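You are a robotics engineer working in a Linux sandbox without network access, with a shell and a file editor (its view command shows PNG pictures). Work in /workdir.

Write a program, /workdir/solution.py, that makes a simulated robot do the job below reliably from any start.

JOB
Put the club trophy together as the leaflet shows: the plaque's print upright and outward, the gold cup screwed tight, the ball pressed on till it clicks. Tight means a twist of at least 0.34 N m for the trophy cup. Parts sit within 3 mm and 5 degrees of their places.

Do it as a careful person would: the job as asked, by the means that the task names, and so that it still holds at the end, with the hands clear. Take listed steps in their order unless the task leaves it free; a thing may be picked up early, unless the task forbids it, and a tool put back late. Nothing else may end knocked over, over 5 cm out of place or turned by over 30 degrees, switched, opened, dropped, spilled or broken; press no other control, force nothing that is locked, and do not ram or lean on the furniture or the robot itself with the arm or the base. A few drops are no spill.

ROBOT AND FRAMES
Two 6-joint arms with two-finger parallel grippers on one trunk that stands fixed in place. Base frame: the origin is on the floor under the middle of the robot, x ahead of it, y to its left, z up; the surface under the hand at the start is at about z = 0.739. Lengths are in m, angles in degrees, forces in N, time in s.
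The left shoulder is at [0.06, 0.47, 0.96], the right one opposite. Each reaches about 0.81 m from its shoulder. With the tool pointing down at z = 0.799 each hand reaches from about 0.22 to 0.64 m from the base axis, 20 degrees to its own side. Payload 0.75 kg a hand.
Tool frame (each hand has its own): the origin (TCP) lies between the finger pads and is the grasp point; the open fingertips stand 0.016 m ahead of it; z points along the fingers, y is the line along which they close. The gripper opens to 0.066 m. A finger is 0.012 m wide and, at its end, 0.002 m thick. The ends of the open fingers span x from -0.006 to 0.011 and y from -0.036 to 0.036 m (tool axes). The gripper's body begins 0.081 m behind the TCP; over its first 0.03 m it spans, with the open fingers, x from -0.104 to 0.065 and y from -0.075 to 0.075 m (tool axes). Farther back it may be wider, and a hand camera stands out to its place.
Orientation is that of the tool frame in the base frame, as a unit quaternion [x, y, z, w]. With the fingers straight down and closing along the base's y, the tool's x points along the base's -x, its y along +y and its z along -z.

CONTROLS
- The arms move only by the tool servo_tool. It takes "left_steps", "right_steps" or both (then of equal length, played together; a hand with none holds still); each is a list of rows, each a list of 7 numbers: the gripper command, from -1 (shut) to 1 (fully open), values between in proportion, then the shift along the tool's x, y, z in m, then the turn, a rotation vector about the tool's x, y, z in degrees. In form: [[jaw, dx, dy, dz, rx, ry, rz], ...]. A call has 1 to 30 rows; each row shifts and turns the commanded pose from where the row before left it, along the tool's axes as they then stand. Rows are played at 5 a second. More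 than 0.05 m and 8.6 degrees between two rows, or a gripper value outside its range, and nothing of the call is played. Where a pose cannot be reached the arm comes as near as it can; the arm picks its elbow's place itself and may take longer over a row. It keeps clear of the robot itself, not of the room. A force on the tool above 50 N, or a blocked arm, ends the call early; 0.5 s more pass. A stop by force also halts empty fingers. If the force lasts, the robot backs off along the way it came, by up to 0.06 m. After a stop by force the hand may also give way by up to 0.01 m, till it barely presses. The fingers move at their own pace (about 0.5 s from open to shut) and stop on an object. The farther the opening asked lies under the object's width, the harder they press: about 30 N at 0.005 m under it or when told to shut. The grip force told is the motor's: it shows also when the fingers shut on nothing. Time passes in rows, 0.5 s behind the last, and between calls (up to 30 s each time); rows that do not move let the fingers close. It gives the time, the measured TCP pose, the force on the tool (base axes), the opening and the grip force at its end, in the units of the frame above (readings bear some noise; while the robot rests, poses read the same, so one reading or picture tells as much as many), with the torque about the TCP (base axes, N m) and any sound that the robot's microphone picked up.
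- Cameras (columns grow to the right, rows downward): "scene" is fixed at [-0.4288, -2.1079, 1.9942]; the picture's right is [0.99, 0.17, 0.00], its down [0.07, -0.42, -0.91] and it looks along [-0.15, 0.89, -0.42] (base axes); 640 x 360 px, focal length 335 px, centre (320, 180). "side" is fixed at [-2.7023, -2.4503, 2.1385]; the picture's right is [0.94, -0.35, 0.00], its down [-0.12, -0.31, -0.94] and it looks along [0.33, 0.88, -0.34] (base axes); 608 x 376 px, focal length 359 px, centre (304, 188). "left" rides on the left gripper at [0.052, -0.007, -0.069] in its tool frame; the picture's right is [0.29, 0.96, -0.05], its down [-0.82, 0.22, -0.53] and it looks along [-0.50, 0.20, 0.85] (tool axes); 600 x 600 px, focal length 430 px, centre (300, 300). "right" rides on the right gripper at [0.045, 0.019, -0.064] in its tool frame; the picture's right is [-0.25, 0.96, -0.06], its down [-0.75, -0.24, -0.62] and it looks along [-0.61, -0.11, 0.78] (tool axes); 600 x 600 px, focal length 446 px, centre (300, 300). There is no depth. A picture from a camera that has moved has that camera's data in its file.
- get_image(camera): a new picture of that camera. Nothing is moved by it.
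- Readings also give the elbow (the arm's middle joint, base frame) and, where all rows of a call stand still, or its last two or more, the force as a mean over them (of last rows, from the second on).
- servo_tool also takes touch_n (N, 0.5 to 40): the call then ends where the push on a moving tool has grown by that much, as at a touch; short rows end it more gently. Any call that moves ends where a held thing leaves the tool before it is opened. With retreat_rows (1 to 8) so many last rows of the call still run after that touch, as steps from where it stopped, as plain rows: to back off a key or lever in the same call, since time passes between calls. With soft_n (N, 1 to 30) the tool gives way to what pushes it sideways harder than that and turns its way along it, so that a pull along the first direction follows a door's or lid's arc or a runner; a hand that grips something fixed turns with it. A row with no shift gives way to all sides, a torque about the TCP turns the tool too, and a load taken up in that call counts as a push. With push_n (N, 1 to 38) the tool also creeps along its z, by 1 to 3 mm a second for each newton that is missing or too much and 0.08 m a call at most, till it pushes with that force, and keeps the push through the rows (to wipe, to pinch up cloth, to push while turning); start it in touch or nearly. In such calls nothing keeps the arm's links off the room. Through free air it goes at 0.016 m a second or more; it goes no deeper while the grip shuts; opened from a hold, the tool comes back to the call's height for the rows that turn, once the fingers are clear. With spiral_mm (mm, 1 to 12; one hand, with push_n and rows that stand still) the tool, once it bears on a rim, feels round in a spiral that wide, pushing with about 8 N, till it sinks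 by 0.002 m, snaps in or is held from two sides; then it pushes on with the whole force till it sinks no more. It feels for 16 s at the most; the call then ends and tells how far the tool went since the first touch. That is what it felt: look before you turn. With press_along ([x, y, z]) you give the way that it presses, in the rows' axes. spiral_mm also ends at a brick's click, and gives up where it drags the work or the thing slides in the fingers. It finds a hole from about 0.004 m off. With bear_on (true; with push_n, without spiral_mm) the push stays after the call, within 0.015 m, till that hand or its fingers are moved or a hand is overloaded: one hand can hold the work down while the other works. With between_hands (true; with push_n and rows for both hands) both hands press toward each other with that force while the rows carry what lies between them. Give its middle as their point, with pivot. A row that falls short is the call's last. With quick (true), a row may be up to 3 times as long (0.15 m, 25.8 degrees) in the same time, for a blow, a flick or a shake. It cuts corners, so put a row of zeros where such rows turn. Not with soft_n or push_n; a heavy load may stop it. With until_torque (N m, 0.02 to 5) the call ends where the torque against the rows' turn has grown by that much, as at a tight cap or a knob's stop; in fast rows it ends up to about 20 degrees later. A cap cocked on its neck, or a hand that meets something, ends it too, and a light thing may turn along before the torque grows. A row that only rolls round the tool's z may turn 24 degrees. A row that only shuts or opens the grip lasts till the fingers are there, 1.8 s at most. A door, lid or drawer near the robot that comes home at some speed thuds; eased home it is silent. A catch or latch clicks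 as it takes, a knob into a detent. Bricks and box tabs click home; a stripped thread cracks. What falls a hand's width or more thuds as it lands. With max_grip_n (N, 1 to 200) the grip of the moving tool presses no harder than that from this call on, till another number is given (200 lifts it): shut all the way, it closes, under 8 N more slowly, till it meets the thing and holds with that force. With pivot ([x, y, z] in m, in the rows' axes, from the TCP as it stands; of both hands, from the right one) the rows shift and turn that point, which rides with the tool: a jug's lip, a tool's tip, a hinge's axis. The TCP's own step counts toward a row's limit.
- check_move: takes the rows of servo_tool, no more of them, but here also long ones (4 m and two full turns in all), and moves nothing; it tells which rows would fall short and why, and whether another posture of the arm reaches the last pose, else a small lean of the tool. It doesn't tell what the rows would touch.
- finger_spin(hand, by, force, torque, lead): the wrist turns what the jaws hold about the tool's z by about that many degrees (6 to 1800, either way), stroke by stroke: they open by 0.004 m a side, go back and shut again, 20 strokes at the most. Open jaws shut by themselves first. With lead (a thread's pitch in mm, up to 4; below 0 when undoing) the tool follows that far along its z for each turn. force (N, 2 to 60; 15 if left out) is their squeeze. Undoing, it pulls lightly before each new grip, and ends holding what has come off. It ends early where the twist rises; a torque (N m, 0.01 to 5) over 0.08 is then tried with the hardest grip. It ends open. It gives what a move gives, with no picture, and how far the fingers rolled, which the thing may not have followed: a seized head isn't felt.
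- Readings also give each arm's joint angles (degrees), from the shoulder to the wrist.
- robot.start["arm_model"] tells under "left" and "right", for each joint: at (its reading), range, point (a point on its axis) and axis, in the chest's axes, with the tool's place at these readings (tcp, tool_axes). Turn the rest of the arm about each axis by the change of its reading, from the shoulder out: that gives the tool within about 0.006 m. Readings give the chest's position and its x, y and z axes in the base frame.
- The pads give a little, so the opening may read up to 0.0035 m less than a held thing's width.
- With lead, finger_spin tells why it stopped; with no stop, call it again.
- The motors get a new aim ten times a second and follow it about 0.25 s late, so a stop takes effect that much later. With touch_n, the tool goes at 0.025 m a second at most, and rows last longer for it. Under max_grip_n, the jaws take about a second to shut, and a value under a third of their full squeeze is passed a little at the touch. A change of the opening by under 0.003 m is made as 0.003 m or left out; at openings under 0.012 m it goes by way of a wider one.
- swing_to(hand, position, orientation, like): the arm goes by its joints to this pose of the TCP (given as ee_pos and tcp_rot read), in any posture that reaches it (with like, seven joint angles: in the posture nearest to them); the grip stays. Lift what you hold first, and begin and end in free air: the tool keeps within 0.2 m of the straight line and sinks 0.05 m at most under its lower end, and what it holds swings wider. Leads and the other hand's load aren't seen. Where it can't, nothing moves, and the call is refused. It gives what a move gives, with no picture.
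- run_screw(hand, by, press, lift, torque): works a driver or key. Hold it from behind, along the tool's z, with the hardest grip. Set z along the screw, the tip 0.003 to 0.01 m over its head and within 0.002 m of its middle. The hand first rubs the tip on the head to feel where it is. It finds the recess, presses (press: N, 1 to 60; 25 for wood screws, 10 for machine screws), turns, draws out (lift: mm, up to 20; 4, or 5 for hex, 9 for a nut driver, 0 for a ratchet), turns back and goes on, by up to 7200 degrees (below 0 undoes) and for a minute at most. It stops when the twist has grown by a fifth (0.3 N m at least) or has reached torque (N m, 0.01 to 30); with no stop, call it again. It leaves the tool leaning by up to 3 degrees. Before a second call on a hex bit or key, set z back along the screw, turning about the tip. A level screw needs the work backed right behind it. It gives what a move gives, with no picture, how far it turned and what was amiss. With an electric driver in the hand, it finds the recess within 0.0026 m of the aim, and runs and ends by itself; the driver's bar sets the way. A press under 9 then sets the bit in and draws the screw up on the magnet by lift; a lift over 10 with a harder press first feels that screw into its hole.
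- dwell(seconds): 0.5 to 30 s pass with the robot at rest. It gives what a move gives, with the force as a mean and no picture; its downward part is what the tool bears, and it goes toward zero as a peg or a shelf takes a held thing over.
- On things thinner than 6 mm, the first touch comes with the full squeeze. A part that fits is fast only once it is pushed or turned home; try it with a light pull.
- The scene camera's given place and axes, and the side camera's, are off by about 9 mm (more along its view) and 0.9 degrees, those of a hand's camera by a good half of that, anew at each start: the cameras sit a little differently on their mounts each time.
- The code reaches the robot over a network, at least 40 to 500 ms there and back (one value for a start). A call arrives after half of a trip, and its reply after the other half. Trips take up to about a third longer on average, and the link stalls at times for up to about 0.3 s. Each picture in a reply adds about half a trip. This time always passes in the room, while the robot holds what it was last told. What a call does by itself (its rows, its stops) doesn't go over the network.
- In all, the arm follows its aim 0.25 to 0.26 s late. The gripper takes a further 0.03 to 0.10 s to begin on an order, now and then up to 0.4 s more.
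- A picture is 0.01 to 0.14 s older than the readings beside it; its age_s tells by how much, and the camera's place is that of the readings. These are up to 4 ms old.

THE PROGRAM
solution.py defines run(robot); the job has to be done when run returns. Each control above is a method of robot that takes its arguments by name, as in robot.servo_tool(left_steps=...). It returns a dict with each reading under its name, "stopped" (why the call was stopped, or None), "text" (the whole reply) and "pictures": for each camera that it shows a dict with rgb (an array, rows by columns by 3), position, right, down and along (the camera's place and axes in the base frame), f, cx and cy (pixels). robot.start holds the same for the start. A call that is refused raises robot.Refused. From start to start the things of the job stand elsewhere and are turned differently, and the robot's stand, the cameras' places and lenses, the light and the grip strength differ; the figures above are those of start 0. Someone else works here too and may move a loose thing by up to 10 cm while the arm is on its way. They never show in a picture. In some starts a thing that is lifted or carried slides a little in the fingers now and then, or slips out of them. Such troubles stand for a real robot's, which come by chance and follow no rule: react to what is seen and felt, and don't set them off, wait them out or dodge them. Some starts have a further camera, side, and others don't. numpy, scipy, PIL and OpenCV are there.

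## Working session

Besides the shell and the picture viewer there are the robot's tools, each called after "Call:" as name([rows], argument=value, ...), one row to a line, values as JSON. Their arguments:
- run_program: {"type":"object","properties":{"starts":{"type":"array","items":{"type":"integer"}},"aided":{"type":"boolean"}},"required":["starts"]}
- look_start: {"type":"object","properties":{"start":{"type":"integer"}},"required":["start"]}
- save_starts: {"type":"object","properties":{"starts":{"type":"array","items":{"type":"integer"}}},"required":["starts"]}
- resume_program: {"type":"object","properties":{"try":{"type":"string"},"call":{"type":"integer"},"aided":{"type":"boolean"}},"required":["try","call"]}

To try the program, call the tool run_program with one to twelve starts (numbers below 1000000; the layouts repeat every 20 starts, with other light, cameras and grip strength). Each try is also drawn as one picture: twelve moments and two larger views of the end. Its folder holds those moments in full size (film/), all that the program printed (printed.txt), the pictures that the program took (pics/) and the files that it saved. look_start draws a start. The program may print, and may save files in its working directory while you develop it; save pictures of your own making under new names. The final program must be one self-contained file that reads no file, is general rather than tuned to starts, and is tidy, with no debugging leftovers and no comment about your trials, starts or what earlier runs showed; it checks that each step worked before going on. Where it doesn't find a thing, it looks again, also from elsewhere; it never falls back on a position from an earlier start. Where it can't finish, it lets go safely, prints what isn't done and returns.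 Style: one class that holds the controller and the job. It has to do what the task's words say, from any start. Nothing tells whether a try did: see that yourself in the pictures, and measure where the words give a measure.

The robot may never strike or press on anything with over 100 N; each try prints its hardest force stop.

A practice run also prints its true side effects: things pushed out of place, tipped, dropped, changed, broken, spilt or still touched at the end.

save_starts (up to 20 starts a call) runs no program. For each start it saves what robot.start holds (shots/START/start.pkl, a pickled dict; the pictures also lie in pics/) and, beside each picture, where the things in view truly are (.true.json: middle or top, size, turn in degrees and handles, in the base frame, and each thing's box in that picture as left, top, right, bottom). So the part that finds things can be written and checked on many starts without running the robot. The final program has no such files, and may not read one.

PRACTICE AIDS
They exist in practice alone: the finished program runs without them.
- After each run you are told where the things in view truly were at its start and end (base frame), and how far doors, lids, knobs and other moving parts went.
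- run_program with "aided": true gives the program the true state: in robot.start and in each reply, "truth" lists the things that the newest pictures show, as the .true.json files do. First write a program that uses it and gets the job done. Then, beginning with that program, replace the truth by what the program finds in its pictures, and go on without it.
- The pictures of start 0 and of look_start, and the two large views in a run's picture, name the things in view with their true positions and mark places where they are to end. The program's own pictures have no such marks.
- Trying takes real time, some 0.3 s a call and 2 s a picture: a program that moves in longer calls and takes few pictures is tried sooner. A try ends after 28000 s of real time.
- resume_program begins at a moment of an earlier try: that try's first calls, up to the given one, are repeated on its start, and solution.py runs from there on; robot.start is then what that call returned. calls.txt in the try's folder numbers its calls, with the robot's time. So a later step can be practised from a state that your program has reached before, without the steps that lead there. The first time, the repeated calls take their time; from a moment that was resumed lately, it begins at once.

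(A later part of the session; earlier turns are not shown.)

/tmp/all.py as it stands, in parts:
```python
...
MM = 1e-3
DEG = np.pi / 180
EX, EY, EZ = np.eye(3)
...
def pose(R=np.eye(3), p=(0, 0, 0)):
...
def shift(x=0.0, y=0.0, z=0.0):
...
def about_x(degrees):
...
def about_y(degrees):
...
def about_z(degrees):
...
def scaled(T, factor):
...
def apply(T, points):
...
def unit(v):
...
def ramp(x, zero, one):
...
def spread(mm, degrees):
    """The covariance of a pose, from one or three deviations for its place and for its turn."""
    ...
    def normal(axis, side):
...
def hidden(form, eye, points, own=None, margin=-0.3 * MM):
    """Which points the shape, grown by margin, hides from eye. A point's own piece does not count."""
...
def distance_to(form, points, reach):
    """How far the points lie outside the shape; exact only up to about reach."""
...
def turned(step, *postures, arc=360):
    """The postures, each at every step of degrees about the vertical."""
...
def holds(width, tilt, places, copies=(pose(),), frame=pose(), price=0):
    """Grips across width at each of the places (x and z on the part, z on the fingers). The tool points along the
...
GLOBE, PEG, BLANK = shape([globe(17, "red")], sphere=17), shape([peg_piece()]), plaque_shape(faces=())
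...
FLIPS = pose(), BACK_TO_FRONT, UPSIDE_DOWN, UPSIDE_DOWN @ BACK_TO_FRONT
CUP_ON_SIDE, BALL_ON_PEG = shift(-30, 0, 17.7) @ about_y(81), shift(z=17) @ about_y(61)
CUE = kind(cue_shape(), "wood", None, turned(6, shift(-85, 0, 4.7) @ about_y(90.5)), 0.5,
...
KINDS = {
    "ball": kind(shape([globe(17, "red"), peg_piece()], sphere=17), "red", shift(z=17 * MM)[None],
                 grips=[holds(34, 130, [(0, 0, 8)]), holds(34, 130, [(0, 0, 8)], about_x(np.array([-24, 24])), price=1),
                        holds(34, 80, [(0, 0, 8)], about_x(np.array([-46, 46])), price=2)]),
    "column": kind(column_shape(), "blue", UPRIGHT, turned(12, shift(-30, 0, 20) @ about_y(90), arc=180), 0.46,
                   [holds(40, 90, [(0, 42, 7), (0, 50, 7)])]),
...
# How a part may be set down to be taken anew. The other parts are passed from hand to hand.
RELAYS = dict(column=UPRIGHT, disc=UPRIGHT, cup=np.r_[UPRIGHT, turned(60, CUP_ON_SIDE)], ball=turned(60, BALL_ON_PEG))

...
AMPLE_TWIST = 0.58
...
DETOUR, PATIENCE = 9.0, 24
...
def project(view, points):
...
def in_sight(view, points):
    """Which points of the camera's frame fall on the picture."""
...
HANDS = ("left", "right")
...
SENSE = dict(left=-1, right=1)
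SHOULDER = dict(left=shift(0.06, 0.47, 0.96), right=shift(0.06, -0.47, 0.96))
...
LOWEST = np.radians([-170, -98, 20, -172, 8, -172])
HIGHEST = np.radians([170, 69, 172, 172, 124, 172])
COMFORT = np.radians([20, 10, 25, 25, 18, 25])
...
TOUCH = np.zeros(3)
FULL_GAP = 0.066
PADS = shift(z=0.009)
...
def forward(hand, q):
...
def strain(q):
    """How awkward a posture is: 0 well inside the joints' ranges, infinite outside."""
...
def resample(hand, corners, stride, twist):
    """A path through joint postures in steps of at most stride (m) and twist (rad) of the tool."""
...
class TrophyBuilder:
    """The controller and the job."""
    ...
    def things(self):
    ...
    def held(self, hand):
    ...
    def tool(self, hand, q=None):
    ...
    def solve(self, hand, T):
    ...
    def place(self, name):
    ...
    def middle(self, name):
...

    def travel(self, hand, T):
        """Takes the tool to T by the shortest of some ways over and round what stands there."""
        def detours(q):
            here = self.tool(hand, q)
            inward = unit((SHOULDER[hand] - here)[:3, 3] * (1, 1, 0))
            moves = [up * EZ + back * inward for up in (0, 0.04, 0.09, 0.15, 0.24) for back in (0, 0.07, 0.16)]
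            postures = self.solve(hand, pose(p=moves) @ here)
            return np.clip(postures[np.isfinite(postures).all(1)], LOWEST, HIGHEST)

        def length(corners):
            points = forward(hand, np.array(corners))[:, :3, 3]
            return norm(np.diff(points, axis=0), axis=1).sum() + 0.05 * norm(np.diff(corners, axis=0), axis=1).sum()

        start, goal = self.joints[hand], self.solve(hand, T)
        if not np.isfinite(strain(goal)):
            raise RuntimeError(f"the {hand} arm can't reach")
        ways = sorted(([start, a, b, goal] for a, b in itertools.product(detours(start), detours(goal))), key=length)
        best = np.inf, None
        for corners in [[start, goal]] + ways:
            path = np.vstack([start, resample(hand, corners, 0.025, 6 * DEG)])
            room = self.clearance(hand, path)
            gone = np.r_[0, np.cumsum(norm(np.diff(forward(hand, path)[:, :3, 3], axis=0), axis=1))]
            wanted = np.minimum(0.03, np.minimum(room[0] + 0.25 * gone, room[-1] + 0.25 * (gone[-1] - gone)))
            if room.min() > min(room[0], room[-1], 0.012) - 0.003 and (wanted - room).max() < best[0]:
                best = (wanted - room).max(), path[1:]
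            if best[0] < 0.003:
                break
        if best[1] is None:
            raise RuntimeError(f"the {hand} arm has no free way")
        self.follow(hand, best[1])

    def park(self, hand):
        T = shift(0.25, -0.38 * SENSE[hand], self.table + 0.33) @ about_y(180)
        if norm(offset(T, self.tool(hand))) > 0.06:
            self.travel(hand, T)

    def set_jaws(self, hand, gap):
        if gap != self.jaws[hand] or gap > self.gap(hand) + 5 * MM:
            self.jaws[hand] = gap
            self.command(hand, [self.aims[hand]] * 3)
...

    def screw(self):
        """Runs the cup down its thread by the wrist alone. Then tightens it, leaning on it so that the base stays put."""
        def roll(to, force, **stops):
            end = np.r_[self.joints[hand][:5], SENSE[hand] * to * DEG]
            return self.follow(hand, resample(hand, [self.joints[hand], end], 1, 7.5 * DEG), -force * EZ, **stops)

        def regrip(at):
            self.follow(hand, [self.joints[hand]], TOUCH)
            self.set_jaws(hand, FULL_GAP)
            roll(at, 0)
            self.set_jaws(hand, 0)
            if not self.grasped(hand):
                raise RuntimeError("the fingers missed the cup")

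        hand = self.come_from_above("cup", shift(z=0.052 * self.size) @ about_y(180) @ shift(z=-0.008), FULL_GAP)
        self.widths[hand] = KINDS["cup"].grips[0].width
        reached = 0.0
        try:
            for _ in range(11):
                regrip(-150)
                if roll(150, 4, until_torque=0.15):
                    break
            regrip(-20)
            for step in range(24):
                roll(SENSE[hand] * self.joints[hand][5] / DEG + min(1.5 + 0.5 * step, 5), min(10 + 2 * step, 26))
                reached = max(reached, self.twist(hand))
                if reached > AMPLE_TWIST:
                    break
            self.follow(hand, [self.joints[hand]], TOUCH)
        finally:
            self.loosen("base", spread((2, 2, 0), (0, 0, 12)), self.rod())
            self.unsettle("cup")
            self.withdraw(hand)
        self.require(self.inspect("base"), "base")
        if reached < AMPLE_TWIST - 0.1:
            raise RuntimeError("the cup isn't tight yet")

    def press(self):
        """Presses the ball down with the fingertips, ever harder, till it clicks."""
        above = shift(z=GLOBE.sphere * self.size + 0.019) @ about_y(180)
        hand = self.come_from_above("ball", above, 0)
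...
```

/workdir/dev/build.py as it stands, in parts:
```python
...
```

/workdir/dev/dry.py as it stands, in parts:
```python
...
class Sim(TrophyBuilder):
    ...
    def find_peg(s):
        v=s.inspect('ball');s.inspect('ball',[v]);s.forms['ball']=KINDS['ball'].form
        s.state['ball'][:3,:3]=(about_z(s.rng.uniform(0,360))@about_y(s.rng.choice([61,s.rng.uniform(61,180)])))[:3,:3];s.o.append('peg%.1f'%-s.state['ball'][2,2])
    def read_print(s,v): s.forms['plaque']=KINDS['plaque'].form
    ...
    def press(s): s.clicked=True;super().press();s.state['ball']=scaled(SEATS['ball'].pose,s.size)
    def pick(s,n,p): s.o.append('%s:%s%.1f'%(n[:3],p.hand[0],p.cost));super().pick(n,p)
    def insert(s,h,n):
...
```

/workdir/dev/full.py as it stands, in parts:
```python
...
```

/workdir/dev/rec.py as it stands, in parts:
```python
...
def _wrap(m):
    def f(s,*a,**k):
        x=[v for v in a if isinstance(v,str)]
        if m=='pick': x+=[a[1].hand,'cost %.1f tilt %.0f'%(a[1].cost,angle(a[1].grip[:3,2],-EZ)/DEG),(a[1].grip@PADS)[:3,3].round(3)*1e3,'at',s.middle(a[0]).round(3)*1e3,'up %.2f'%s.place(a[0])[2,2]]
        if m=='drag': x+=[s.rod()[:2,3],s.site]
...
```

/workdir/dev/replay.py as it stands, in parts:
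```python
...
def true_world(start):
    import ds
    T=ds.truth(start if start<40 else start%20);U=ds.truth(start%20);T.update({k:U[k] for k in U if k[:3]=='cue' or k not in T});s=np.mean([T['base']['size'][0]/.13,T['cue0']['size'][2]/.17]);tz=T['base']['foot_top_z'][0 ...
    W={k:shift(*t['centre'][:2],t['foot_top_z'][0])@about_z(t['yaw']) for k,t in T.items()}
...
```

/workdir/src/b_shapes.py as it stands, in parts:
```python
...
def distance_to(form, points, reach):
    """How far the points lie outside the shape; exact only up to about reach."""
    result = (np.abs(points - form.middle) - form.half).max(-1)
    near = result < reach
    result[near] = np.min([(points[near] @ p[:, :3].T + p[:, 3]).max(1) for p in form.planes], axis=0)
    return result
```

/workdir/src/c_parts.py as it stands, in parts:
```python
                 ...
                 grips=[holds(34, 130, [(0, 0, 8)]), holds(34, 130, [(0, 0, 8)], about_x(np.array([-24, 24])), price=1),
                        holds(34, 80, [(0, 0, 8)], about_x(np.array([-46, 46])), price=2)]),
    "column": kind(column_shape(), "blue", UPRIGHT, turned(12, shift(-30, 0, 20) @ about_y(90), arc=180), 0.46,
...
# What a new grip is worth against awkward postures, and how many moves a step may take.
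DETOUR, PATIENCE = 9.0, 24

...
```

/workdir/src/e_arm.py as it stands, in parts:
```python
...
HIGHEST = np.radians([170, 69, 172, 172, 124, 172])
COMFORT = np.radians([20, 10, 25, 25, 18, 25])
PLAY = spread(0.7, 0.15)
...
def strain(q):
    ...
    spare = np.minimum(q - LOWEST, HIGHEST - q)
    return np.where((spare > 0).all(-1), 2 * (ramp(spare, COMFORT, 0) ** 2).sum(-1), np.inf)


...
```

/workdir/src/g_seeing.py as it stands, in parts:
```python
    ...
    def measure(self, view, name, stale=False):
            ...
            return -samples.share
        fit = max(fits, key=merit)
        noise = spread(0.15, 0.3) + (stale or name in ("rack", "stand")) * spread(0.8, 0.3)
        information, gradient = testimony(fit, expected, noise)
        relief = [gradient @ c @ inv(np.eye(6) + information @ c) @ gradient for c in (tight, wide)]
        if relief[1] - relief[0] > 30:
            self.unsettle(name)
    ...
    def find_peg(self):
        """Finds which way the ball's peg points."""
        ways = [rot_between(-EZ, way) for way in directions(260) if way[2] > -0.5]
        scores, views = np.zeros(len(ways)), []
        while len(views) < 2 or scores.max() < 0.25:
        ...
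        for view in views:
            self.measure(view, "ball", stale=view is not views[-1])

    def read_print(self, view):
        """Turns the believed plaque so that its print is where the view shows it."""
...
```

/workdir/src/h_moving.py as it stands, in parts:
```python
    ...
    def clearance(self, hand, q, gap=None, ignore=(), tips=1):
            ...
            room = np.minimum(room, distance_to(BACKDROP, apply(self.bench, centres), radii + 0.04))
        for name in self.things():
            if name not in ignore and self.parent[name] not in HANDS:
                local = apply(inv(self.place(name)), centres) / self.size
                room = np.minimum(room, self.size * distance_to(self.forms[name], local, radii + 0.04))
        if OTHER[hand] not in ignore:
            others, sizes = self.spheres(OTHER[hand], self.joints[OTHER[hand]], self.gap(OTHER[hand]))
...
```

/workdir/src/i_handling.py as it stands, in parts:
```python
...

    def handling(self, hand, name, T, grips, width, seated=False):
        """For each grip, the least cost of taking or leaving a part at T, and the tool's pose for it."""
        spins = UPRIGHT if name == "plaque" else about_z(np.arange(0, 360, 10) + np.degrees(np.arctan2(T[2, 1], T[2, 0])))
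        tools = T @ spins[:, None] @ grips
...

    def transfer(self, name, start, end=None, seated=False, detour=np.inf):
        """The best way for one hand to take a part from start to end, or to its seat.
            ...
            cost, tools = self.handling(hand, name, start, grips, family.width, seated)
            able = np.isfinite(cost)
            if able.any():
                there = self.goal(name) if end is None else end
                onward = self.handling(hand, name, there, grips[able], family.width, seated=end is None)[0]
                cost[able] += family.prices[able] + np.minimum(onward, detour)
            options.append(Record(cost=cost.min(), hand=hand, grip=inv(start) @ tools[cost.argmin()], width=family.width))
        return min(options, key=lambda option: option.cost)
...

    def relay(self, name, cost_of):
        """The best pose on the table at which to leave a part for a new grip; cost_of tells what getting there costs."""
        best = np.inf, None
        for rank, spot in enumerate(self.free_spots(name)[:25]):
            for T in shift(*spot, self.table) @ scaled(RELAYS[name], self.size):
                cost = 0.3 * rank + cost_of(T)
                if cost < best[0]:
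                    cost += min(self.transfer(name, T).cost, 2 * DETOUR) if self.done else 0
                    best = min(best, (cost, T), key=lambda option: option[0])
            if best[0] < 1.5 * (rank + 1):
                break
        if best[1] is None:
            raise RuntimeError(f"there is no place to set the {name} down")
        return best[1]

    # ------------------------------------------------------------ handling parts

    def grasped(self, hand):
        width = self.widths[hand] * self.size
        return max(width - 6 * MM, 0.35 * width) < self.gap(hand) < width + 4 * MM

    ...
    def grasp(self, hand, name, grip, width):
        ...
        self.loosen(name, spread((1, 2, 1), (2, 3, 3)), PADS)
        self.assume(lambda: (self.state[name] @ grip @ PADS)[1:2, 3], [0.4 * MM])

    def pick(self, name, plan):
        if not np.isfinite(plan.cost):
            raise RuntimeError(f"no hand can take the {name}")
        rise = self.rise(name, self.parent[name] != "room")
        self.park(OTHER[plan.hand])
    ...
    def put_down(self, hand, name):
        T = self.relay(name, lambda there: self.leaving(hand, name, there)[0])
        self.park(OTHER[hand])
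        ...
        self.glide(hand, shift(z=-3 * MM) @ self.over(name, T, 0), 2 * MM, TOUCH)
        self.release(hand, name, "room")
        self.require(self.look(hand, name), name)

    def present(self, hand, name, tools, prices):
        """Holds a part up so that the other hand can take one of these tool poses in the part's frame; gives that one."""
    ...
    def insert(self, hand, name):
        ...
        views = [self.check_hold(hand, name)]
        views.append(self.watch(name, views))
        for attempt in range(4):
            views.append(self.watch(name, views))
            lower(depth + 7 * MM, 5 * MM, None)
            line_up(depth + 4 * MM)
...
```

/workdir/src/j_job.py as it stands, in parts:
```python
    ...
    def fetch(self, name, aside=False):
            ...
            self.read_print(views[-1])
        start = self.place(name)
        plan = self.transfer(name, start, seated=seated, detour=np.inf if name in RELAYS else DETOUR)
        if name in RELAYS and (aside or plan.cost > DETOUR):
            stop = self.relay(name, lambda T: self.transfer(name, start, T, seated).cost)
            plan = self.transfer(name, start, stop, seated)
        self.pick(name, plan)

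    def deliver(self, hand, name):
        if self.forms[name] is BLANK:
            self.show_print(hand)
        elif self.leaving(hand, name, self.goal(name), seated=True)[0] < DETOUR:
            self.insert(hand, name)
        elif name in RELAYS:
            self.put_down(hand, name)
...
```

View /tmp/m.png

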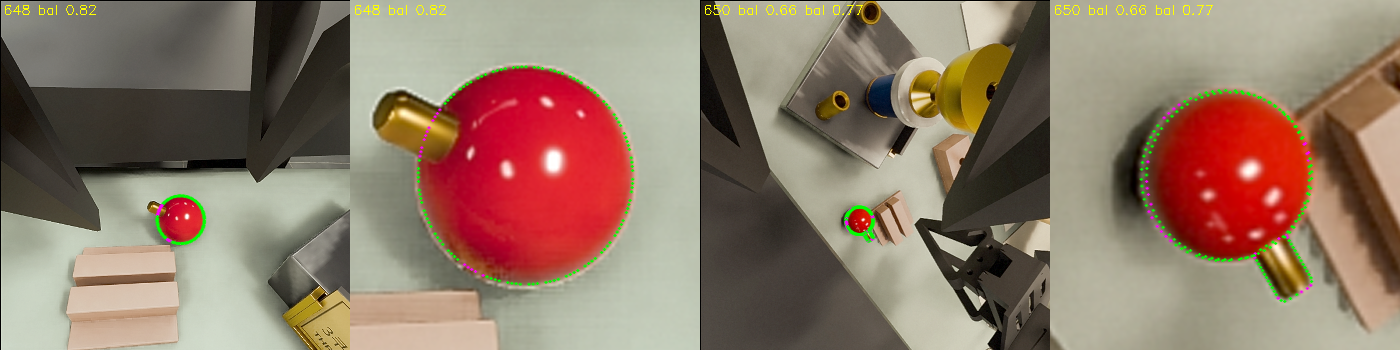

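```bash
cd /workdir && cat > /tmp/e.py <<'EOF'
exec(open('/workdir/dev/ed.py').read())
sub("grips=[holds(34, 130, [(0, 0, 8)]), holds(34, 130,","grips=[holds(34, 170, [(0, 0, 8)]), holds(34, 130,")
sub("CUP_ON_SIDE, BALL_ON_PEG = shift(-30, 0, 17.7) @ about_y(81), shift(z=17) @ about_y(61)","CUP_ON_SIDE, BALL_RESTS = shift(-30, 0, 17.7) @ about_y(81), shift(z=17) @ about_y(np.array([70, 100]))")
sub("ball=turned(60, BALL_ON_PEG))","ball=turned(60, *BALL_RESTS))")
method('travel','''
    def travel(self, hand, T):
        """Takes the tool to T by the shortest of some ways over and round what stands there."""
        def trip(corners):
            path = np.vstack([corners[0], resample(hand, corners, 0.025, 6 * DEG)])
            gone = np.r_[0, np.cumsum(norm(np.diff(forward(hand, path)[:, :3, 3], axis=0), axis=1))]
            return path[1:], self.clearance(hand, path), gone

        def detours(q):
            here = self.tool(hand, q)
            inward = unit((SHOULDER[hand] - here)[:3, 3] * (1, 1, 0))
            sideways = [0, 0.16 * inward, *apply(about_z(np.arange(0, 360, 60)), 0.07 * inward)]
            moves = [up * EZ + side for up in (0, 0.04, 0.09, 0.15, 0.24) for side in sideways]
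            postures = np.clip(self.solve(hand, pose(p=moves) @ here), LOWEST, HIGHEST)
            rooms = [(p, trip([q, p])[1]) for p in postures if np.abs(p - q).max() < 2]
            return [p for p, room in rooms if room.min() > min(room[0], 0.012) - 0.003]

        def length(corners):
            points = forward(hand, np.array(corners))[:, :3, 3]
            return norm(np.diff(points, axis=0), axis=1).sum() + 0.05 * norm(np.diff(corners, axis=0), axis=1).sum()

        def ways():
            yield start, goal
            yield from sorted(itertools.product([start], detours(start), detours(goal), [goal]), key=length)

        start, goal = self.joints[hand], self.solve(hand, T)
        if not np.isfinite(strain(goal)):
            raise RuntimeError(f"the {hand} arm can't reach")
        best = np.inf, None
        for count, (path, room, gone) in enumerate(map(trip, ways())):
            wanted = np.minimum(0.03, np.minimum(room[0] + 0.25 * gone, room[-1] + 0.25 * (gone[-1] - gone)))
            if room.min() > min(room[0], room[-1], 0.012) - 0.003 and (wanted - room).max() < best[0]:
                best = (wanted - room).max(), path
            if best[0] < (3 + count / 100) * MM:
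                break
        if best[1] is None:
            raise RuntimeError(f"the {hand} arm has no free way")
        self.follow(hand, best[1])
''')
method('screw','''
    def screw(self):
        """Runs the cup down its thread by the wrist alone. Then tightens it, leaning on it so that the base stays put."""
        def roll(by, force, **stops):
            end = self.joints[hand] + np.eye(6)[5] * SENSE[hand] * by * DEG
            return self.follow(hand, resample(hand, [self.joints[hand], end], 1, 7.5 * DEG), -force * EZ, **stops)

        def regrip():
            self.follow(hand, [self.joints[hand]], TOUCH)
            self.set_jaws(hand, FULL_GAP)
            self.follow(hand, resample(hand, [self.joints[hand], wound_up], 1, 7.5 * DEG), TOUCH)
            self.settle(hand, self.tool(hand, wound_up), PADS, 1.2 * MM)
            self.set_jaws(hand, 0)
            if not self.grasped(hand):
                raise RuntimeError("the fingers missed the cup")

        def tighten():
            twists = []
            for step in range(14):
                roll(min(1.5 + 0.5 * step, 4), min(12 + 3 * step, 27))
                twists.append(self.twist(hand))
                if twists[-1] > AMPLE_TWIST or (step > 1 and twists[-1] < 0.18):
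                    break
            return np.mean(twists[-2:]) > AMPLE_TWIST - 0.1

        def stroke():
            regrip()
            roll(8, 8)
            return (self.twist(hand) > 0.18 or roll(270, 8, until_torque=0.17) or self.twist(hand) > 0.18) and tighten()

        hand = self.come_from_above("cup", shift(z=0.05 * self.size) @ about_y(180) @ shift(z=-0.008), FULL_GAP)
        self.widths[hand] = KINDS["cup"].grips[0].width
        wound_up = np.r_[self.joints[hand][:5], -158 * DEG * SENSE[hand]]
        try:
            tight = any(stroke() for _ in range(16))
            self.follow(hand, [self.joints[hand]], TOUCH)
        finally:
            self.loosen("base", spread((2, 2, 0), (0, 0, 12)), self.rod())
            self.unsettle("cup")
            self.withdraw(hand)
        self.require(self.inspect("base"), "base")
        if not tight:
            raise RuntimeError("the cup isn't tight yet")
''')
EOF
python /tmp/e.py; sed -i "s/s.rng.choice(\[61,s.rng.uniform(61,180)\])/__import__('ds').truth(s.st%20)['ball']['tilt']/" dev/dry.py; sed -i "s/U=ds.truth(start%20);/U={**ds.truth(start%20+20),**ds.truth(start%20)};/" dev/replay.py; python dev/dry.py 3 5 6 7 11 14 16 18 19 1 2 9
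```

```text
3 27s drag72 pla:r1.7 >1.2 col:r0.1 >0.0 dis:l0.4 >0.0 cup:l0.1 >0.0 peg0.5 bal:r6.7 >3.2 fir:r1.2 >0.8 sec:r0.1 >0.1 XX the right arm has no free way <deliver insert insert travel>
5 73s drag56 pla:r1.1 >0.6 col:l0.0 >0.0 dis:l0.0 >0.0 cup:l0.0 >0.0 peg0.5 bal:r4.4 DOWN bal:r0.7 >0.1 fir:r0.6 >0.2 XX the right arm has no free way <deliver insert insert travel>
6 92s drag49 pla:r1.1 >0.9 col:l0.1 >0.0 dis:l1.4 >0.1 cup:l0.1 >0.0 peg0.5 bal:r8.0 DOWN bal:r2.9 >0.9 fir:r0.4 >0.2 sec:r0.1 >0.0
7 24s drag113 pla:r1.3 >1.1 col:l0.0 >0.0 dis:l0.0 >0.0 cup:l0.0 >0.0 peg0.5 bal:r6.2 >2.2 fir:r0.1 >0.1 sec:r1.0 >0.2
11 24s pla:r1.6 >1.1 col:l0.0 >0.0 dis:l0.0 >0.0 cup:r0.1 >0.0 peg-0.4 bal:r1.3 >0.4 fir:r0.6 >0.2 sec:r0.4 >0.2
14 129s drag44 pla:r2.0 >1.4 col:l0.1 >0.0 dis:l0.0 >0.0 cup:l0.1 >0.0 peg0.5 XX there is no place to set the ball down <fetch relay>
16 28s col:l0.0 DOWN drag158 pla:r1.6 >1.1 col:l0.0 >0.0 dis:l0.0 >0.0 cup:l0.0 >0.0 peg-0.4 bal:r4.5 >0.2 fir:r0.9 >0.5 sec:r0.1 >0.1 XX the right arm has no free way <deliver insert insert travel>
18 24s drag89 pla:r1.2 >1.0 col:l0.1 >0.0 dis:l0.1 >0.0 cup:l0.1 >0.0 peg-0.4 bal:r1.4 >0.4 fir:r0.1 >0.1 sec:r0.5 >0.0
19 28s drag41 pla:r1.2 >0.7 col:l0.0 >0.0 dis:l0.0 >0.0 cup:l0.1 >0.0 peg0.5 bal:l8.0 >3.1 fir:r0.1 >0.1 sec:r0.1 >0.0
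1 86s drag136 pla:r1.2 >0.7 col:l0.1 >0.0 dis:l0.1 >0.0 cup:r0.1 >0.0 peg0.5 bal:r9.5 DOWN bal:r1.9 >0.5 fir:r0.1 >0.1 sec:r0.1 >0.0
2 47s peg0.5 bal:r3.4 DOWN col:l0.0 DOWN drag182 pla:r1.0 >0.6 col:l0.0 >0.0 dis:l0.0 >0.0 cup:l0.1 >0.0 bal:r1.9 >0.5 fir:r0.1 >0.0 sec:r0.1 >0.0
9 78s drag45 pla:r1.4 >0.9 col:l0.1 >0.0 dis:r1.9 >0.0 cup:l0.1 >0.1 peg0.5 bal:r7.0 DOWN bal:r2.8 >1.1 fir:r0.1 >0.1 sec:r0.5 >0.0
```

```bash
cd /workdir && cat > /tmp/a.py <<'EOF'
exec(open('/workdir/dev/off.py').read())
def ld(st):
    b=TrophyBuilder.__new__(TrophyBuilder);b.__dict__.update(pickle.load(open('/tmp/dry%d.pkl'%st,'rb')));return b
def who(b,h,q,gap=None,ig=()):
    r={n:b.clearance(h,q,gap,[m for m in KINDS if m!=n and m!=b.held(h)]+list(ig)) for n in ['none']+b.things() if n not in ig}
    return ['%s%.0f'%(min(r,key=lambda n:r[n][i])[:3],min(r[n][i] for n in r)/MM) for i in range(len(q))]
for st in (3,5,16):
    b=ld(st);h='right';n=b.held(h);T=b.rise(n,True)@b.leaving(h,n,b.goal(n),True)[1]
    print(st,n,b.joints[h]/DEG,b.solve(h,T)/DEG)
    for X in (b.tool(h),T):
        q=b.solve(h,shift(z=np.array([0,.04,.09,.15,.24]))@X);print(who(b,h,q),q[:,4]/DEG)
b=ld(14);T=b.place('ball');print(T[:3,3],-T[:3,2],(b.bench@T)[:3,3])
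for fam in KINDS['ball'].grips:
    G=b.grips(fam);tools=(T@about_z(np.arange(0,360,10))[:,None]@G).reshape(-1,4,4);q=b.solve(h,tools);ok=np.isfinite(strain(q));q=q[ok];tools=tools[ok]
    r=b.clearance(h,q,b.opening(fam.width),['ball'],3);i=np.argsort(-r)[:4];print(r[i]/MM,who(b,h,q[i],b.opening(fam.width),['ball']),tools[i,:3,2].ravel())
EOF
python /tmp/a.py
```

```text
3 second cue [ 28.74  12.03  98.71  -9.53  73.67 116.79] [ 75.41  42.08  44.96 -11.01  77.29 -58.33]
['rac14', 'non47', 'non41', 'non45', 'non47'] [ 73.67  80.67  89.7  101.12 121.79]
['fir7', 'fir11', 'nonnan', 'nonnan', 'nonnan'] [77.29 86.65   nan   nan   nan]
5 first cue [ 57.35  37.44  57.74 -29.45  90.77 101.54] [55.74 38.08 49.68  9.06 63.75 26.32]
['rac13', 'bal45', 'non41', 'nonnan', 'nonnan'] [ 90.77  97.23 107.24    nan    nan]
['cup10', 'cup14', 'nonnan', 'nonnan', 'nonnan'] [63.75 72.61   nan   nan   nan]
16 second cue [ 31.9   39.93  53.3   -8.57  92.06 121.  ] [ 71.67  42.7   43.31 -10.2   79.91 -68.28]
['rac14', 'non49', 'non43', 'nonnan', 'nonnan'] [ 92.06  99.73 112.88    nan    nan]
['fir7', 'fir12', 'nonnan', 'nonnan', 'nonnan'] [79.91 89.81   nan   nan   nan]
[ 0.38 -0.29  0.76] [-0.41  0.73  0.54] [-0.01 -0.04  0.02]
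[-17.36 -18.28 -18.9  -19.12] ['rac-6', 'rac-8', 'fir-9', 'rac-6'] [ 0.13  0.77 -0.62  0.29 -0.69 -0.66  0.31 -0.67 -0.67  0.45 -0.14 -0.88]
[ -9.56 -10.47 -11.05 -11.59] ['rac-3', 'fir-9', 'sec-9', 'fir-11'] [ 0.26  0.06 -0.96  0.13  0.18 -0.98 -0.    0.29 -0.96  0.14  0.01 -0.99]
[-17.23 -25.79 -26.66 -27.39] ['non-17', 'non-18', 'rac-11', 'non-27'] [-0.42  0.5  -0.76  0.32  0.84 -0.45  0.27  0.76 -0.6   0.54  0.75 -0.38]
```

```bash
cd /workdir && cat > /tmp/e.py <<'EOF'
exec(open('/workdir/dev/ed.py').read())
sub("""about_x(np.array([-46, 46])), price=2)]),""","""about_x(np.array([-46, 46])), price=2),
                        holds(41, 170, [(0, 0, 8)], about_x(np.array([-66, -46, 46, 66])), price=8)]),""")
sub("max(width - 6 * MM, 0.35 * width)","max(0.8 * width - 3 * MM, 0.35 * width)")
sub("""(self.state[name] @ grip @ PADS)[1:2, 3], [0.4 * MM])""","""(self.state[name] @ grip @ PADS)[1:2, 3], [MM * (0.4 if width == KINDS[name].grips[0].width else 3)])""")
sub("COMFORT = np.radians([20, 10, 25, 25, 18, 25])","COMFORT = np.radians([20, 10, 35, 25, 18, 25])")
sub("2 * (ramp(spare, COMFORT, 0) ** 2).sum(-1), np.inf)","ramp(spare, COMFORT, 0) ** 2 @ (2, 2, 5, 2, 2, 2), np.inf)")
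sub("""            postures = np.clip(self.solve(hand, pose(p=moves) @ here), LOWEST, HIGHEST)
""","""            raised = q + np.radians(self.random.normal((0, -20, 5, 0, 0, 0), (12, 12, 15, 5, 15, 0), (30, 6)))
            postures = np.clip(np.r_[self.solve(hand, pose(p=moves) @ here), raised], LOWEST, HIGHEST)
""")
sub("""        for name in self.things():
            if name not in ignore and self.parent[name] not in HANDS:
                local = apply(inv(self.place(name)), centres) / self.size
                room = np.minimum(room, self.size * distance_to(self.forms[name], local, radii + 0.04))
""","""        reach = np.broadcast_to(radii + 0.04, room.shape)
        for name in self.things():
            if name not in ignore and self.parent[name] not in HANDS:
                form = self.forms[name]
                near = cdist([self.middle(name)], centres.reshape(-1, 3)).reshape(room.shape) < form.radius + reach
                local = apply(inv(self.place(name)), centres[near]) / self.size
                room[near] = np.minimum(room[near], self.size * distance_to(form, local, reach[near]))
""")
sub("""        able = np.isfinite(cost)
        if able.any():
            room = self.clearance(hand, q[:, able], gap, ignore, tips).min(0)
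            cost[able] += np.where(room > 0, 4 * ramp(room, margin, 0) ** 2, np.inf)
        return cost
""","""        room = np.where(np.isfinite(cost), apply(stations[0], -0.2 * EZ)[..., 2] - self.table - 0.045, 0)
        for posture in q:
            able = room > 0
            room[able] = np.minimum(room[able], self.clearance(hand, posture[able], gap, ignore, tips))
        return cost + np.where(room > 0, 4 * ramp(room, margin, 0) ** 2, np.inf)
""")
sub("""    result = (np.abs(points - form.middle) - form.half).max(-1)
    near = result < reach
    result[near] = np.min([(points[near] @ p[:, :3].T + p[:, 3]).max(1) for p in form.planes], axis=0)
""","""    result = np.max([np.abs(points[..., i] - form.middle[i]) - form.half[i] for i in range(3)], axis=0)
    near = result < reach
    columns = points[near].T
    result[near] = np.min([(p[:, :3] @ columns + p[:, 3:]).max(0) for p in form.planes], axis=0)
""")
sub("def handling(self, hand, name, T, grips, width, seated=False):","def handling(self, hand, name, T, grips, width, seated=False, step=10):")
sub("about_z(np.arange(0, 360, 10) + np.degrees(","about_z(np.arange(0, 360, step) + np.degrees(")
method('transfer','''
    def options(self, name, T, seated=False, step=10):
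        """All grips of both hands on a part that lies at T: what they cost there, and how to take them."""
        costs, plans = [], []
        for hand, family in itertools.product(HANDS, KINDS[name].grips):
            cost, tools = self.handling(hand, name, T, self.grips(family), family.width, seated, step)
            costs.extend(cost + family.prices / 2)
            plans += [Record(hand=hand, grip=grip, width=family.width) for grip in inv(T) @ tools]
        return np.array(costs), plans
''')
method('relay','''
    def relay(self, name, cost_of):
        """The best pose on the table at which to leave a part for a new grip. cost_of tells what getting there costs,
        from that pose and the costs of the grips there."""
        best, onward = (np.inf, None), self.options(name, self.goal(name), True)[0] if self.done else 0
        for rank, spot in enumerate(self.free_spots(name)[:25]):
            for T in shift(*spot, self.table) @ scaled(RELAYS[name], self.size):
                there = self.options(name, T, step=30)[0]
                cost = 0.3 * rank + cost_of(T, there) + min((there + onward).min(), 2 * DETOUR)
                best = min(best, (cost, T), key=lambda option: option[0])
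            if best[0] < 2.5 * (rank + 1):
                break
        if best[1] is None:
            raise RuntimeError(f"there is no place to set the {name} down")
        return best[1]
''')
sub("""        if not np.isfinite(plan.cost):
            raise RuntimeError(f"no hand can take the {name}")
""","")
sub("lambda there: self.leaving(hand, name, there)[0])","lambda there, _: self.leaving(hand, name, there)[0])")
sub("""        start = self.place(name)
        plan = self.transfer(name, start, seated=seated, detour=np.inf if name in RELAYS else DETOUR)
        if name in RELAYS and (aside or plan.cost > DETOUR):
            stop = self.relay(name, lambda T: self.transfer(name, start, T, seated).cost)
            plan = self.transfer(name, start, stop, seated)
        self.pick(name, plan)
""","""        costs, plans = self.options(name, self.place(name), seated)
        if not np.isfinite(costs).any():
            raise RuntimeError(f"no hand can take the {name}")
        onward = self.options(name, self.goal(name), True)[0]
        if name not in RELAYS:
            onward = np.minimum(onward, DETOUR)
        elif aside or (costs + onward).min() > costs.min() + DETOUR:
            stop = self.relay(name, lambda _, there: (costs + there).min() - costs.min())
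            onward = self.options(name, stop)[0]
        self.pick(name, plans[(costs + onward).argmin()])
""")
sub("DETOUR, PATIENCE = 9.0, 24","DETOUR, PATIENCE = 7.0, 24")
# the peg
sub('''if way[2] > -0.5]
        scores, views = np.zeros(len(ways)), []''','''if way[2] > -0.5 or parent in HANDS]
        scores, views = np.zeros(len(ways)), []''')
sub('''        """Finds which way the ball's peg points."""
''','''        """Finds which way the ball's peg points."""
        parent = self.parent["ball"]
''')
sub('''            self.measure(view, "ball", stale=view is not views[-1])
''','''            self.measure(view, "ball", stale=view is not views[-1])
        self.attach("ball", parent)
''')
sub('''        fit = max(fits, key=merit)
        noise''','''        fit = max(fits, key=merit)
        peg = fit.supports[fit.samples.pieces == 1]
        if name == "ball" and self.parent[name] != "cup" and len(peg) > 30 and peg.mean() < 0.3:
            self.forms[name] = GLOBE
        noise''')
sub('''            self.show_print(hand)
''','''            self.show_print(hand)
        elif self.forms[name] is GLOBE:
            self.find_peg()
''')
sub('''            views.append(self.watch(name, views))
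            lower(''','''            views.append(self.watch(name, views))
            if self.forms[name] is GLOBE:
                raise RuntimeError("the ball has turned in the fingers")
            lower(''')
sub('''        self.release(hand, name, "room")
        self.require(self.look(hand, name), name)''','''        self.release(hand, name, "room")
        if name == "ball":
            self.forms[name] = GLOBE
        self.require(self.look(hand, name), name)''')
EOF
python /tmp/e.py; sed -i "s/(n\[:3\],p.hand\[0\],p.cost)/(n[:3],p.hand[0],s.handling(p.hand,n,s.place(n),p.grip[None],p.width)[0][0]+100*(p.width==41*MM))/" dev/dry.py; sed -i "s/%(a\[1\].cost,/%(s.handling(a[1].hand,a[0],s.place(a[0]),a[1].grip[None],a[1].width)[0][0],/" dev/rec.py;  python dev/dry.py 3 5 6 7 14 16 19 1 2 9 10 15
```

```text
3 25s drag72 pla:r0.0 >1.2 col:r0.0 >0.0 dis:l0.3 >0.0 cup:l0.0 >0.0 peg0.5 bal:r0.1 >3.2 fir:r0.2 >1.7 sec:r0.0 >0.1
5 29s drag56 pla:r0.0 >0.6 col:l0.0 >0.0 dis:l0.0 >0.0 cup:l0.0 >0.0 peg0.5 bal:r1.3 DOWN peg0.5 bal:r0.3 >1.9 fir:r0.1 >0.2 sec:l0.8 >0.2
6 31s drag49 pla:r0.0 >0.9 col:l0.0 >0.0 dis:l1.2 >0.1 cup:l0.0 >0.0 peg0.5 bal:r1.3 DOWN peg0.5 bal:r0.5 >3.1 fir:r0.1 >0.2 sec:r0.0 >0.0
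7 23s drag113 pla:r0.0 >1.1 col:l0.0 >0.0 dis:l0.0 >0.0 cup:l0.0 >0.0 peg0.5 bal:r1.9 >2.2 fir:r0.0 >0.1 sec:r0.2 >0.3
14 34s drag44 pla:r0.0 >1.5 col:l0.0 >0.0 dis:l0.0 >0.0 cup:l0.0 >0.0 peg0.5 bal:r103.9 DOWN peg0.5 bal:r1.2 >3.8 fir:r0.1 >0.3 sec:r0.0 >0.0
16 26s col:l0.0 DOWN drag158 pla:r0.0 >1.1 col:l0.0 >0.0 dis:l0.0 >0.0 cup:l0.0 >0.0 peg-0.4 bal:r3.8 >0.2 fir:r0.1 >1.7 sec:r0.0 >0.1
19 24s drag41 pla:r0.0 >0.7 col:l0.0 >0.0 dis:l0.0 >0.0 cup:l0.1 >0.0 peg0.5 bal:l2.2 >3.1 fir:r0.0 >0.1 sec:r0.0 >0.0
1 33s drag136 pla:r0.0 >0.7 col:l0.1 >0.1 dis:l0.0 >0.1 cup:r0.0 >0.0 peg0.5 bal:r3.1 DOWN peg0.5 bal:r0.2 >3.8 fir:r0.0 >0.1 sec:r0.1 >0.0
2 28s peg0.5 bal:r0.8 DOWN col:l0.0 DOWN drag182 pla:r0.0 >0.6 col:l0.0 >0.0 dis:l0.0 >0.0 cup:l0.0 >0.0 peg0.5 bal:r0.2 >3.3 fir:r0.0 >0.1 sec:r0.0 >0.0
9 34s drag45 pla:r0.0 >1.0 col:l0.1 >0.1 dis:r1.6 >0.0 cup:l0.1 >0.1 peg0.5 bal:r1.1 DOWN peg0.5 bal:r0.2 >5.9 fir:r0.0 >0.1 sec:r0.2 >0.2
10 28s drag175 pla:r0.0 >1.1 col:l0.1 >0.1 dis:l0.0 >0.0 cup:l0.0 >0.1 peg0.5 bal:r0.6 DOWN peg0.5 bal:r0.2 >3.0 fir:r0.0 >0.1 sec:r0.0 >0.0
15 26s drag21 pla:r0.0 >0.7 col:l0.1 >0.1 dis:l0.0 >0.1 cup:r0.0 >0.0 peg0.5 bal:r4.6 >1.1 fir:r0.0 >0.1 sec:r0.0 >0.0
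```

```bash
cd /workdir && python dev/build.py dev/rec.py dev/full.py; cat > dev/short.sh <<'EOF'
#!/bin/bash
for r in "$@"; do echo "--- $r"; grep -E '==|XX|>>' runs/$r/log.txt | grep -vE 'identify|== release|== seated |read_print|hardest press|torque grew' | grep -vE '^2[0-9] == found\? [a-z ]* room' | sed -E 's/ t [0-9]+ cpu [0-9]+//; s/RuntimeError//; s/ +/ /g' | cut -c1-170 | uniq; done
EOF
chmod +x dev/short.sh
```

```text
2018 lines
```

Call:
run_program(starts=[11,7,0], aided=true)

```text
start 11: the program ran to its end; ended at 1704 s after 879 calls; force stops 4, the hardest at 54 N; side effects: none; picture: runs/019_start11/film.png
truly, at the start (base frame, m): trophy base middle [0.3, 0.057, 0.801], turned -7.0 degrees; model cue middle [0.364, -0.256, 0.83], turned -94.0 degrees; model cue middle [0.36, -0.31, 0.83], turned -94.0 degrees; trophy column middle [0.315, 0.194, 0.77], turned -74.0 degrees; marble disc middle [0.403, 0.15, 0.746], turned 96.0 degrees; plaque middle [0.256, -0.253, 0.77], turned -94.0 degrees; trophy cup middle [0.366, -0.184, 0.77], turned 127.0 degrees; ball finial middle [0.306, -0.405, 0.755], turned 138.0 degrees; trophy leaflet middle [0.585, 0.151, 0.864], turned -89.0 degrees; wiring chart middle [0.548, -0.29, 0.864], turned 86.0 degrees
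truly, at the end (base frame, m): trophy base middle [0.294, 0.044, 0.801], turned 173.0 degrees; model cue middle [0.364, -0.256, 0.83], turned -94.0 degrees; model cue middle [0.36, -0.31, 0.83], turned -94.0 degrees; trophy column middle [0.294, 0.053, 0.81], turned 124.0 degrees; marble disc middle [0.294, 0.053, 0.846], turned -132.0 degrees; plaque middle [0.3, 0.101, 0.77], turned 173.0 degrees; trophy cup middle [0.295, 0.053, 0.882], turned -114.0 degrees; ball finial middle [0.294, 0.053, 0.923], turned -176.0 degrees; wiring chart middle [0.548, -0.29, 0.864], turned 86.0 degrees
cup: the base isn't where it was
ball: the ball didn't click
ball: the ball didn't click
ball: the ball didn't click
ball: the ball didn't click
ball: the left arm didn't get there: stopped in row 4 (left hand): the force on the tool passed its limit at 50 N (the readings are from after the stop); the commanded pose is now the measured one
ball: the ball didn't click
ball: the ball didn't click
ball: the ball didn't click
ball: the left arm didn't get there: stopped in row 3 (left hand): the force on the tool passed its limit at 50 N (the readings are from after the stop); the commanded pose is now the measured one
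ball: the ball didn't click
ball: the ball didn't click
ball: the ball didn't click
ball: the left arm didn't get there: stopped in row 3 (left hand): the force on the tool passed its limit at 52 N (the readings are from after the stop); the commanded pose is now the measured one
ball: the left arm didn't get there: stopped in row 4 (left hand): the force on the tool passed its limit at 54 N (the readings are from after the stop); the commanded pose is now the measured one
ball: the ball didn't click
ball: the ball didn't click
ball: the ball didn't click
ball: the ball didn't click
ball: the ball didn't click
ball: the ball didn't click
Not done: ball, first cue, second cue

start 7: the program ran to its end; ended at 2025 s after 1020 calls; force stops 2, the hardest at 50 N; side effects: tr base hangs over the edge; picture: runs/019_start7/film.png
truly, at the start (base frame, m): trophy base middle [0.432, 0.017, 0.796], turned -90.0 degrees; model cue middle [0.55, -0.209, 0.826], turned -85.0 degrees; model cue middle [0.554, -0.265, 0.826], turned -85.0 degrees; trophy column middle [0.412, 0.186, 0.764], turned -46.0 degrees; marble disc middle [0.335, 0.192, 0.739], turned -89.0 degrees; plaque middle [0.422, -0.245, 0.764], turned -85.0 degrees; trophy cup middle [0.406, 0.346, 0.764], turned 2.0 degrees; ball finial middle [0.489, -0.269, 0.753], turned -51.0 degrees; trophy leaflet middle [0.704, 0.224, 0.869], turned -85.0 degrees
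truly, at the end (base frame, m): trophy base middle [0.31, -0.018, 0.796], turned 26.0 degrees; model cue middle [0.55, -0.209, 0.826], turned -85.0 degrees; model cue middle [0.554, -0.265, 0.826], turned -85.0 degrees; trophy column middle [0.314, -0.028, 0.805], turned 41.0 degrees; marble disc middle [0.314, -0.028, 0.842], turned 96.0 degrees; plaque middle [0.336, -0.072, 0.764], turned 26.0 degrees; trophy cup middle [0.314, -0.027, 0.879], turned -41.0 degrees; ball finial middle [0.314, -0.027, 0.922], turned 118.0 degrees
base: the base isn't where it was
cup: the cup isn't where it was
cup: the cup isn't where it was
cup: the cup isn't where it was
cup: the cup isn't where it was
cup: the base isn't where it was
cup: the cup isn't where it was
ball: the ball didn't click
ball: the ball didn't click
ball: the ball didn't click
ball: the ball didn't click
ball: the ball didn't click
ball: the ball didn't click
ball: the ball didn't click
ball: the ball didn't click
ball: the ball didn't click
ball: the ball didn't click
ball: the ball didn't click
ball: the right arm didn't get there: stopped in row 4 (right hand): the force on the tool passed its limit at 50 N (the readings are from after the stop); the commanded pose is now the measured one
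ball: the right arm didn't get there: stopped in row 3 (right hand): the force on the tool passed its limit at 50 N (the readings are from after the stop); the commanded pose is now the measured one
ball: the ball didn't click
ball: the ball didn't click
ball: the ball didn't click
ball: the ball didn't click
ball: the ball didn't click
ball: the ball didn't click
ball: the ball didn't click
Not done: ball, first cue, second cue

start 0: the program ran to its end; ended at 527 s after 199 calls; force stops 0; side effects: tr base on the floor; tr plaque on the floor; picture: runs/019_start0/film.png
truly, at the start (base frame, m): trophy base middle [0.543, 0.0, 0.798], turned -161.0 degrees; model cue middle [0.555, -0.18, 0.826], turned -86.0 degrees; model cue middle [0.559, -0.233, 0.826], turned -86.0 degrees; trophy column middle [0.395, 0.108, 0.768], turned 140.0 degrees; marble disc middle [0.466, 0.137, 0.745], turned 81.0 degrees; plaque middle [0.427, -0.211, 0.768], turned -86.0 degrees; trophy cup middle [0.538, 0.235, 0.768], turned 8.0 degrees; ball finial middle [0.424, -0.089, 0.753], turned 99.0 degrees
truly, at the end (base frame, m): trophy base middle [0.343, -0.099, 0.062], turned -68.0 degrees; model cue middle [0.555, -0.18, 0.826], turned -86.0 degrees; model cue middle [0.559, -0.233, 0.826], turned -86.0 degrees; trophy column middle [0.395, 0.108, 0.768], turned 140.0 degrees; marble disc middle [0.466, 0.137, 0.745], turned 81.0 degrees; plaque middle [0.362, -0.03, 0.001], turned 107.0 degrees; trophy cup middle [0.538, 0.235, 0.768], turned 8.0 degrees; ball finial middle [0.398, -0.314, 0.753], turned 114.0 degrees
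plaque: the plaque isn't where it was
can't find the base or the plaque
Not done: plaque, column, disc, cup, ball, first cue, second cue
```

```bash
cd /workdir && cat > /tmp/a.py <<'EOF'
exec(open('/workdir/dev/off.py').read())
ims=[]
for run in ('019_start0','019_start7','019_start11'):
    b0,V=load(run,28);tag=sorted(int(f.split('_')[-1][:-4]) for f in glob.glob(f'runs/{run}/state_[0-9]*.pkl'))[1];b=state(run,tag)
    x,y=np.meshgrid(np.arange(-.8,.4,.001),np.arange(-.05,-.35,-.001));P=apply(b.place('rack'),np.dstack([x,y,0*x]).reshape(-1,3));L=[]
    for v in V:
        Q=apply(inv(b.camera(v)),P);uv=project(v,Q).astype('f4').reshape(*x.shape,2);im=cv2.remap(v.rgb,uv[...,0],uv[...,1],1).astype('f4')
        m=b.state[v.hand,'mount'];ok=in_sight(v,Q)&~hidden(v.grippers[v.hand],m[:3,3],apply(m,Q),margin=.002)&(norm(Q,axis=1)<.6);im[~ok.reshape(x.shape)]=np.nan;L.append(im)
    im=np.nan_to_num(np.nanmedian(L,0)).astype('u1')
    for k in (150,170,190): im[k,::8]=(255,0,255)
    im[::6,::100]=(255,255,0)
    ims.append(im)
sheet(ims,1)
EOF
python /tmp/a.py 2>/dev/null; dev/short.sh 019_start7 019_start11 019_start0 | grep -vE 'press|seated. ball'
```

```text
--- 019_start7
2 == survey
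28 == drag [0.42 0.01] [0.31 0.02]
31 XX drag ("the base isn't where it was") < approach require lose
37 == found? base room [408. -58. 794.] [ 0. -0. 1.]
37 == drag [ 0.4 -0.06] [ 0.32 -0.03]
== lettering (True, np.float32(0.119785026))
65 == pick plaque right cost 0.0 tilt 0 [29. -0. 45.] at [ 415. -250. 761.] up 1.00
76 == insert right plaque
110 == seated? plaque True [1.2 -0.4 0.4 | -0.4 0.4 0.0]
110 == pick column left cost 0.0 tilt 10 [ 0. -0. 41.] at [409. 182. 762.] up 1.00
122 == insert left column
146 == seated? column True [-0.4 -0.1 0.5 | 0.3 -0.4 0.0]
146 == pick disc left cost 0.0 tilt 10 [0. 0. 9.] at [332. 188. 738.] up 1.00
158 == insert left disc
196 == seated? disc True [0.2 -0.4 0.9 | -0.0 -0.1 0.0]
196 == pick cup left cost 0.0 tilt 10 [ 0. 0. 53.] at [405. 342. 762.] up 1.00
206 == insert left cup
231 == seated? cup True [0.2 -0.3 3.8 | -0.1 -0.3 0.0]
231 == screw
237 XX screw ("the cup isn't where it was") < come_from_above approach require lose
243 == found? cup base [314. -26. 882.] [ 0.02 -0.01 1. ]
245 == seated? cup True [0.8 0.7 4.8 | -0.3 0.3 0.0]
245 == screw
250 XX screw ("the cup isn't where it was") < come_from_above approach require lose
256 == found? cup base [314. -26. 882.] [ 0.01 -0.01 1. ]
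258 == seated? cup True [0.7 0.5 4.8 | -0.3 0.3 0.0]
258 == screw
263 XX screw ("the cup isn't where it was") < come_from_above approach require lose
269 == found? cup base [314. -26. 881.] [ 0.02 -0.01 1. ]
271 == seated? cup True [0.7 0.4 4.6 | -0.2 0.3 0.0]
271 == screw
276 XX screw ("the cup isn't where it was") < come_from_above approach require lose
282 == found? cup base [314. -26. 880.] [ 0.01 -0.01 1. ]
284 == seated? cup True [0.4 0.2 3.7 | -0.1 0.3 0.0]
284 == screw
386 XX screw ("the base isn't where it was") < require lose
393 == found? base room [307. -23. 793.] [ 0. -0. 1.]
395 == seated? cup True [0.8 0.0 0.6 | -0.1 0.4 0.0]
395 == screw
400 XX screw ("the cup isn't where it was") < come_from_above approach require lose
406 == found? cup base [314. -32. 877.] [ 0.01 -0. 1. ]
408 == seated? cup True [0.7 0.0 0.8 | 0.2 0.4 -0.0]
408 == screw
430 == seated? cup True [0.3 -0.7 1.0 | 0.7 0.2 -0.0]
430 == find_peg
436 == pick ball right cost 1.7 tilt 99 [ 1. -0. 0.] at [ 481. -274. 748.] up -0.57
463 == put_down right ball
471 == find_peg
476 == pick ball right cost 0.2 tilt 30 [-0. 0. -1.] at [ 451. -363. 741.] up 0.45
488 == insert right ball
 >> 530 servo_tool ['heard: snap']
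 >> 834 servo_tool ['stopped in row 4 (right hand): the force on the tool passed its limit at 50 N (the readings are from after the stop); the commanded pose is now the m
 >> 858 servo_tool ['stopped in row 3 (right hand): the force on the tool passed its limit at 50 N (the readings are from after the stop); the commanded pose is now the m
== END ['base', 'plaque', 'column', 'disc', 'cup']
--- 019_start11
2 == survey
== lettering (None, 0.0)
== lettering (True, np.float32(0.11984859))
32 == pick plaque right cost 0.0 tilt 10 [-28. -0. 44.] at [ 261. -250. 767.] up 1.00
42 == insert right plaque
70 == seated? plaque True [0.2 0.4 0.8 | -0.1 -0.6 -0.9]
70 == pick column left cost 0.0 tilt 0 [-0. 0. 40.] at [314. 197. 768.] up 1.00
83 == insert left column
102 == seated? column True [0.1 0.1 0.7 | -0.5 0.1 0.0]
102 == pick disc left cost 0.0 tilt 0 [0. 0. 9.] at [402. 155. 746.] up 1.00
116 == insert left disc
138 == seated? disc True [-1.0 0.6 0.4 | 0.1 0.1 -0.0]
138 == pick cup right cost 0.0 tilt 10 [ 0. -0. 51.] at [ 369. -179. 769.] up 1.00
151 == insert right cup
178 == seated? cup True [-0.1 -0.8 5.4 | 0.4 -0.2 0.0]
178 == screw
281 XX screw ("the base isn't where it was") < require lose
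287 == found? base room [296. 48. 800.] [ 0. -0. 1.]
289 == seated? cup True [0.2 -0.4 0.9 | 0.2 -0.2 0.0]
289 == screw
313 == seated? cup True [-0.1 0.0 1.0 | 0.0 -0.1 0.0]
313 == find_peg
318 == pick ball right cost 0.0 tilt 49 [ 0. -1. -1.] at [ 311. -402. 754.] up 0.42
330 == put_down right ball
337 == find_peg
351 == pick ball right cost 0.1 tilt 40 [ 1. -0. -1.] at [ 241. -403. 755.] up 0.43
359 == insert right ball
 >> 403 servo_tool ['heard: snap']
 >> 523 servo_tool ['stopped in row 4 (left hand): the force on the tool passed its limit at 50 N (the readings are from after the stop); the commanded pose is now the me
 >> 620 servo_tool ['stopped in row 3 (left hand): the force on the tool passed its limit at 50 N (the readings are from after the stop); the commanded pose is now the me
 >> 713 servo_tool ['stopped in row 3 (left hand): the force on the tool passed its limit at 52 N (the readings are from after the stop); the commanded pose is now the me
 >> 737 servo_tool ['stopped in row 4 (left hand): the force on the tool passed its limit at 54 N (the readings are from after the stop); the commanded pose is now the me
== END ['base', 'plaque', 'column', 'disc', 'cup']
--- 019_start0
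2 == survey
28 == find_peg
32 == pick ball right cost 0.0 tilt 50 [ 0. -1. -1.] at [429. -89. 755.] up 0.49
44 == put_down right ball
51 == drag [0.54 0.01] [ 0.3 -0.04]
== lettering (True, np.float32(0.20706056))
79 == pick plaque right cost 0.0 tilt 0 [27. -0. 43.] at [ 431. -212. 769.] up 1.00
90 == insert right plaque
 >> 112 servo_tool ['heard: thud']
 >> 113 servo_tool ['heard: thud']
119 XX seated ("the plaque isn't where it was") < lose
125 == found? base None
125 == found? plaque room [ 436. -222. 741.] [-1. -0.08 -0.02]
125 == survey
151 == found? base None
151 == survey
175 == found? base None
175 == found? plaque None
175 == survey
199 == found? base None
199 == found? plaque None
199 XX LookupError("can't find the base or the plaque") < find_missing
== END ['base']
```

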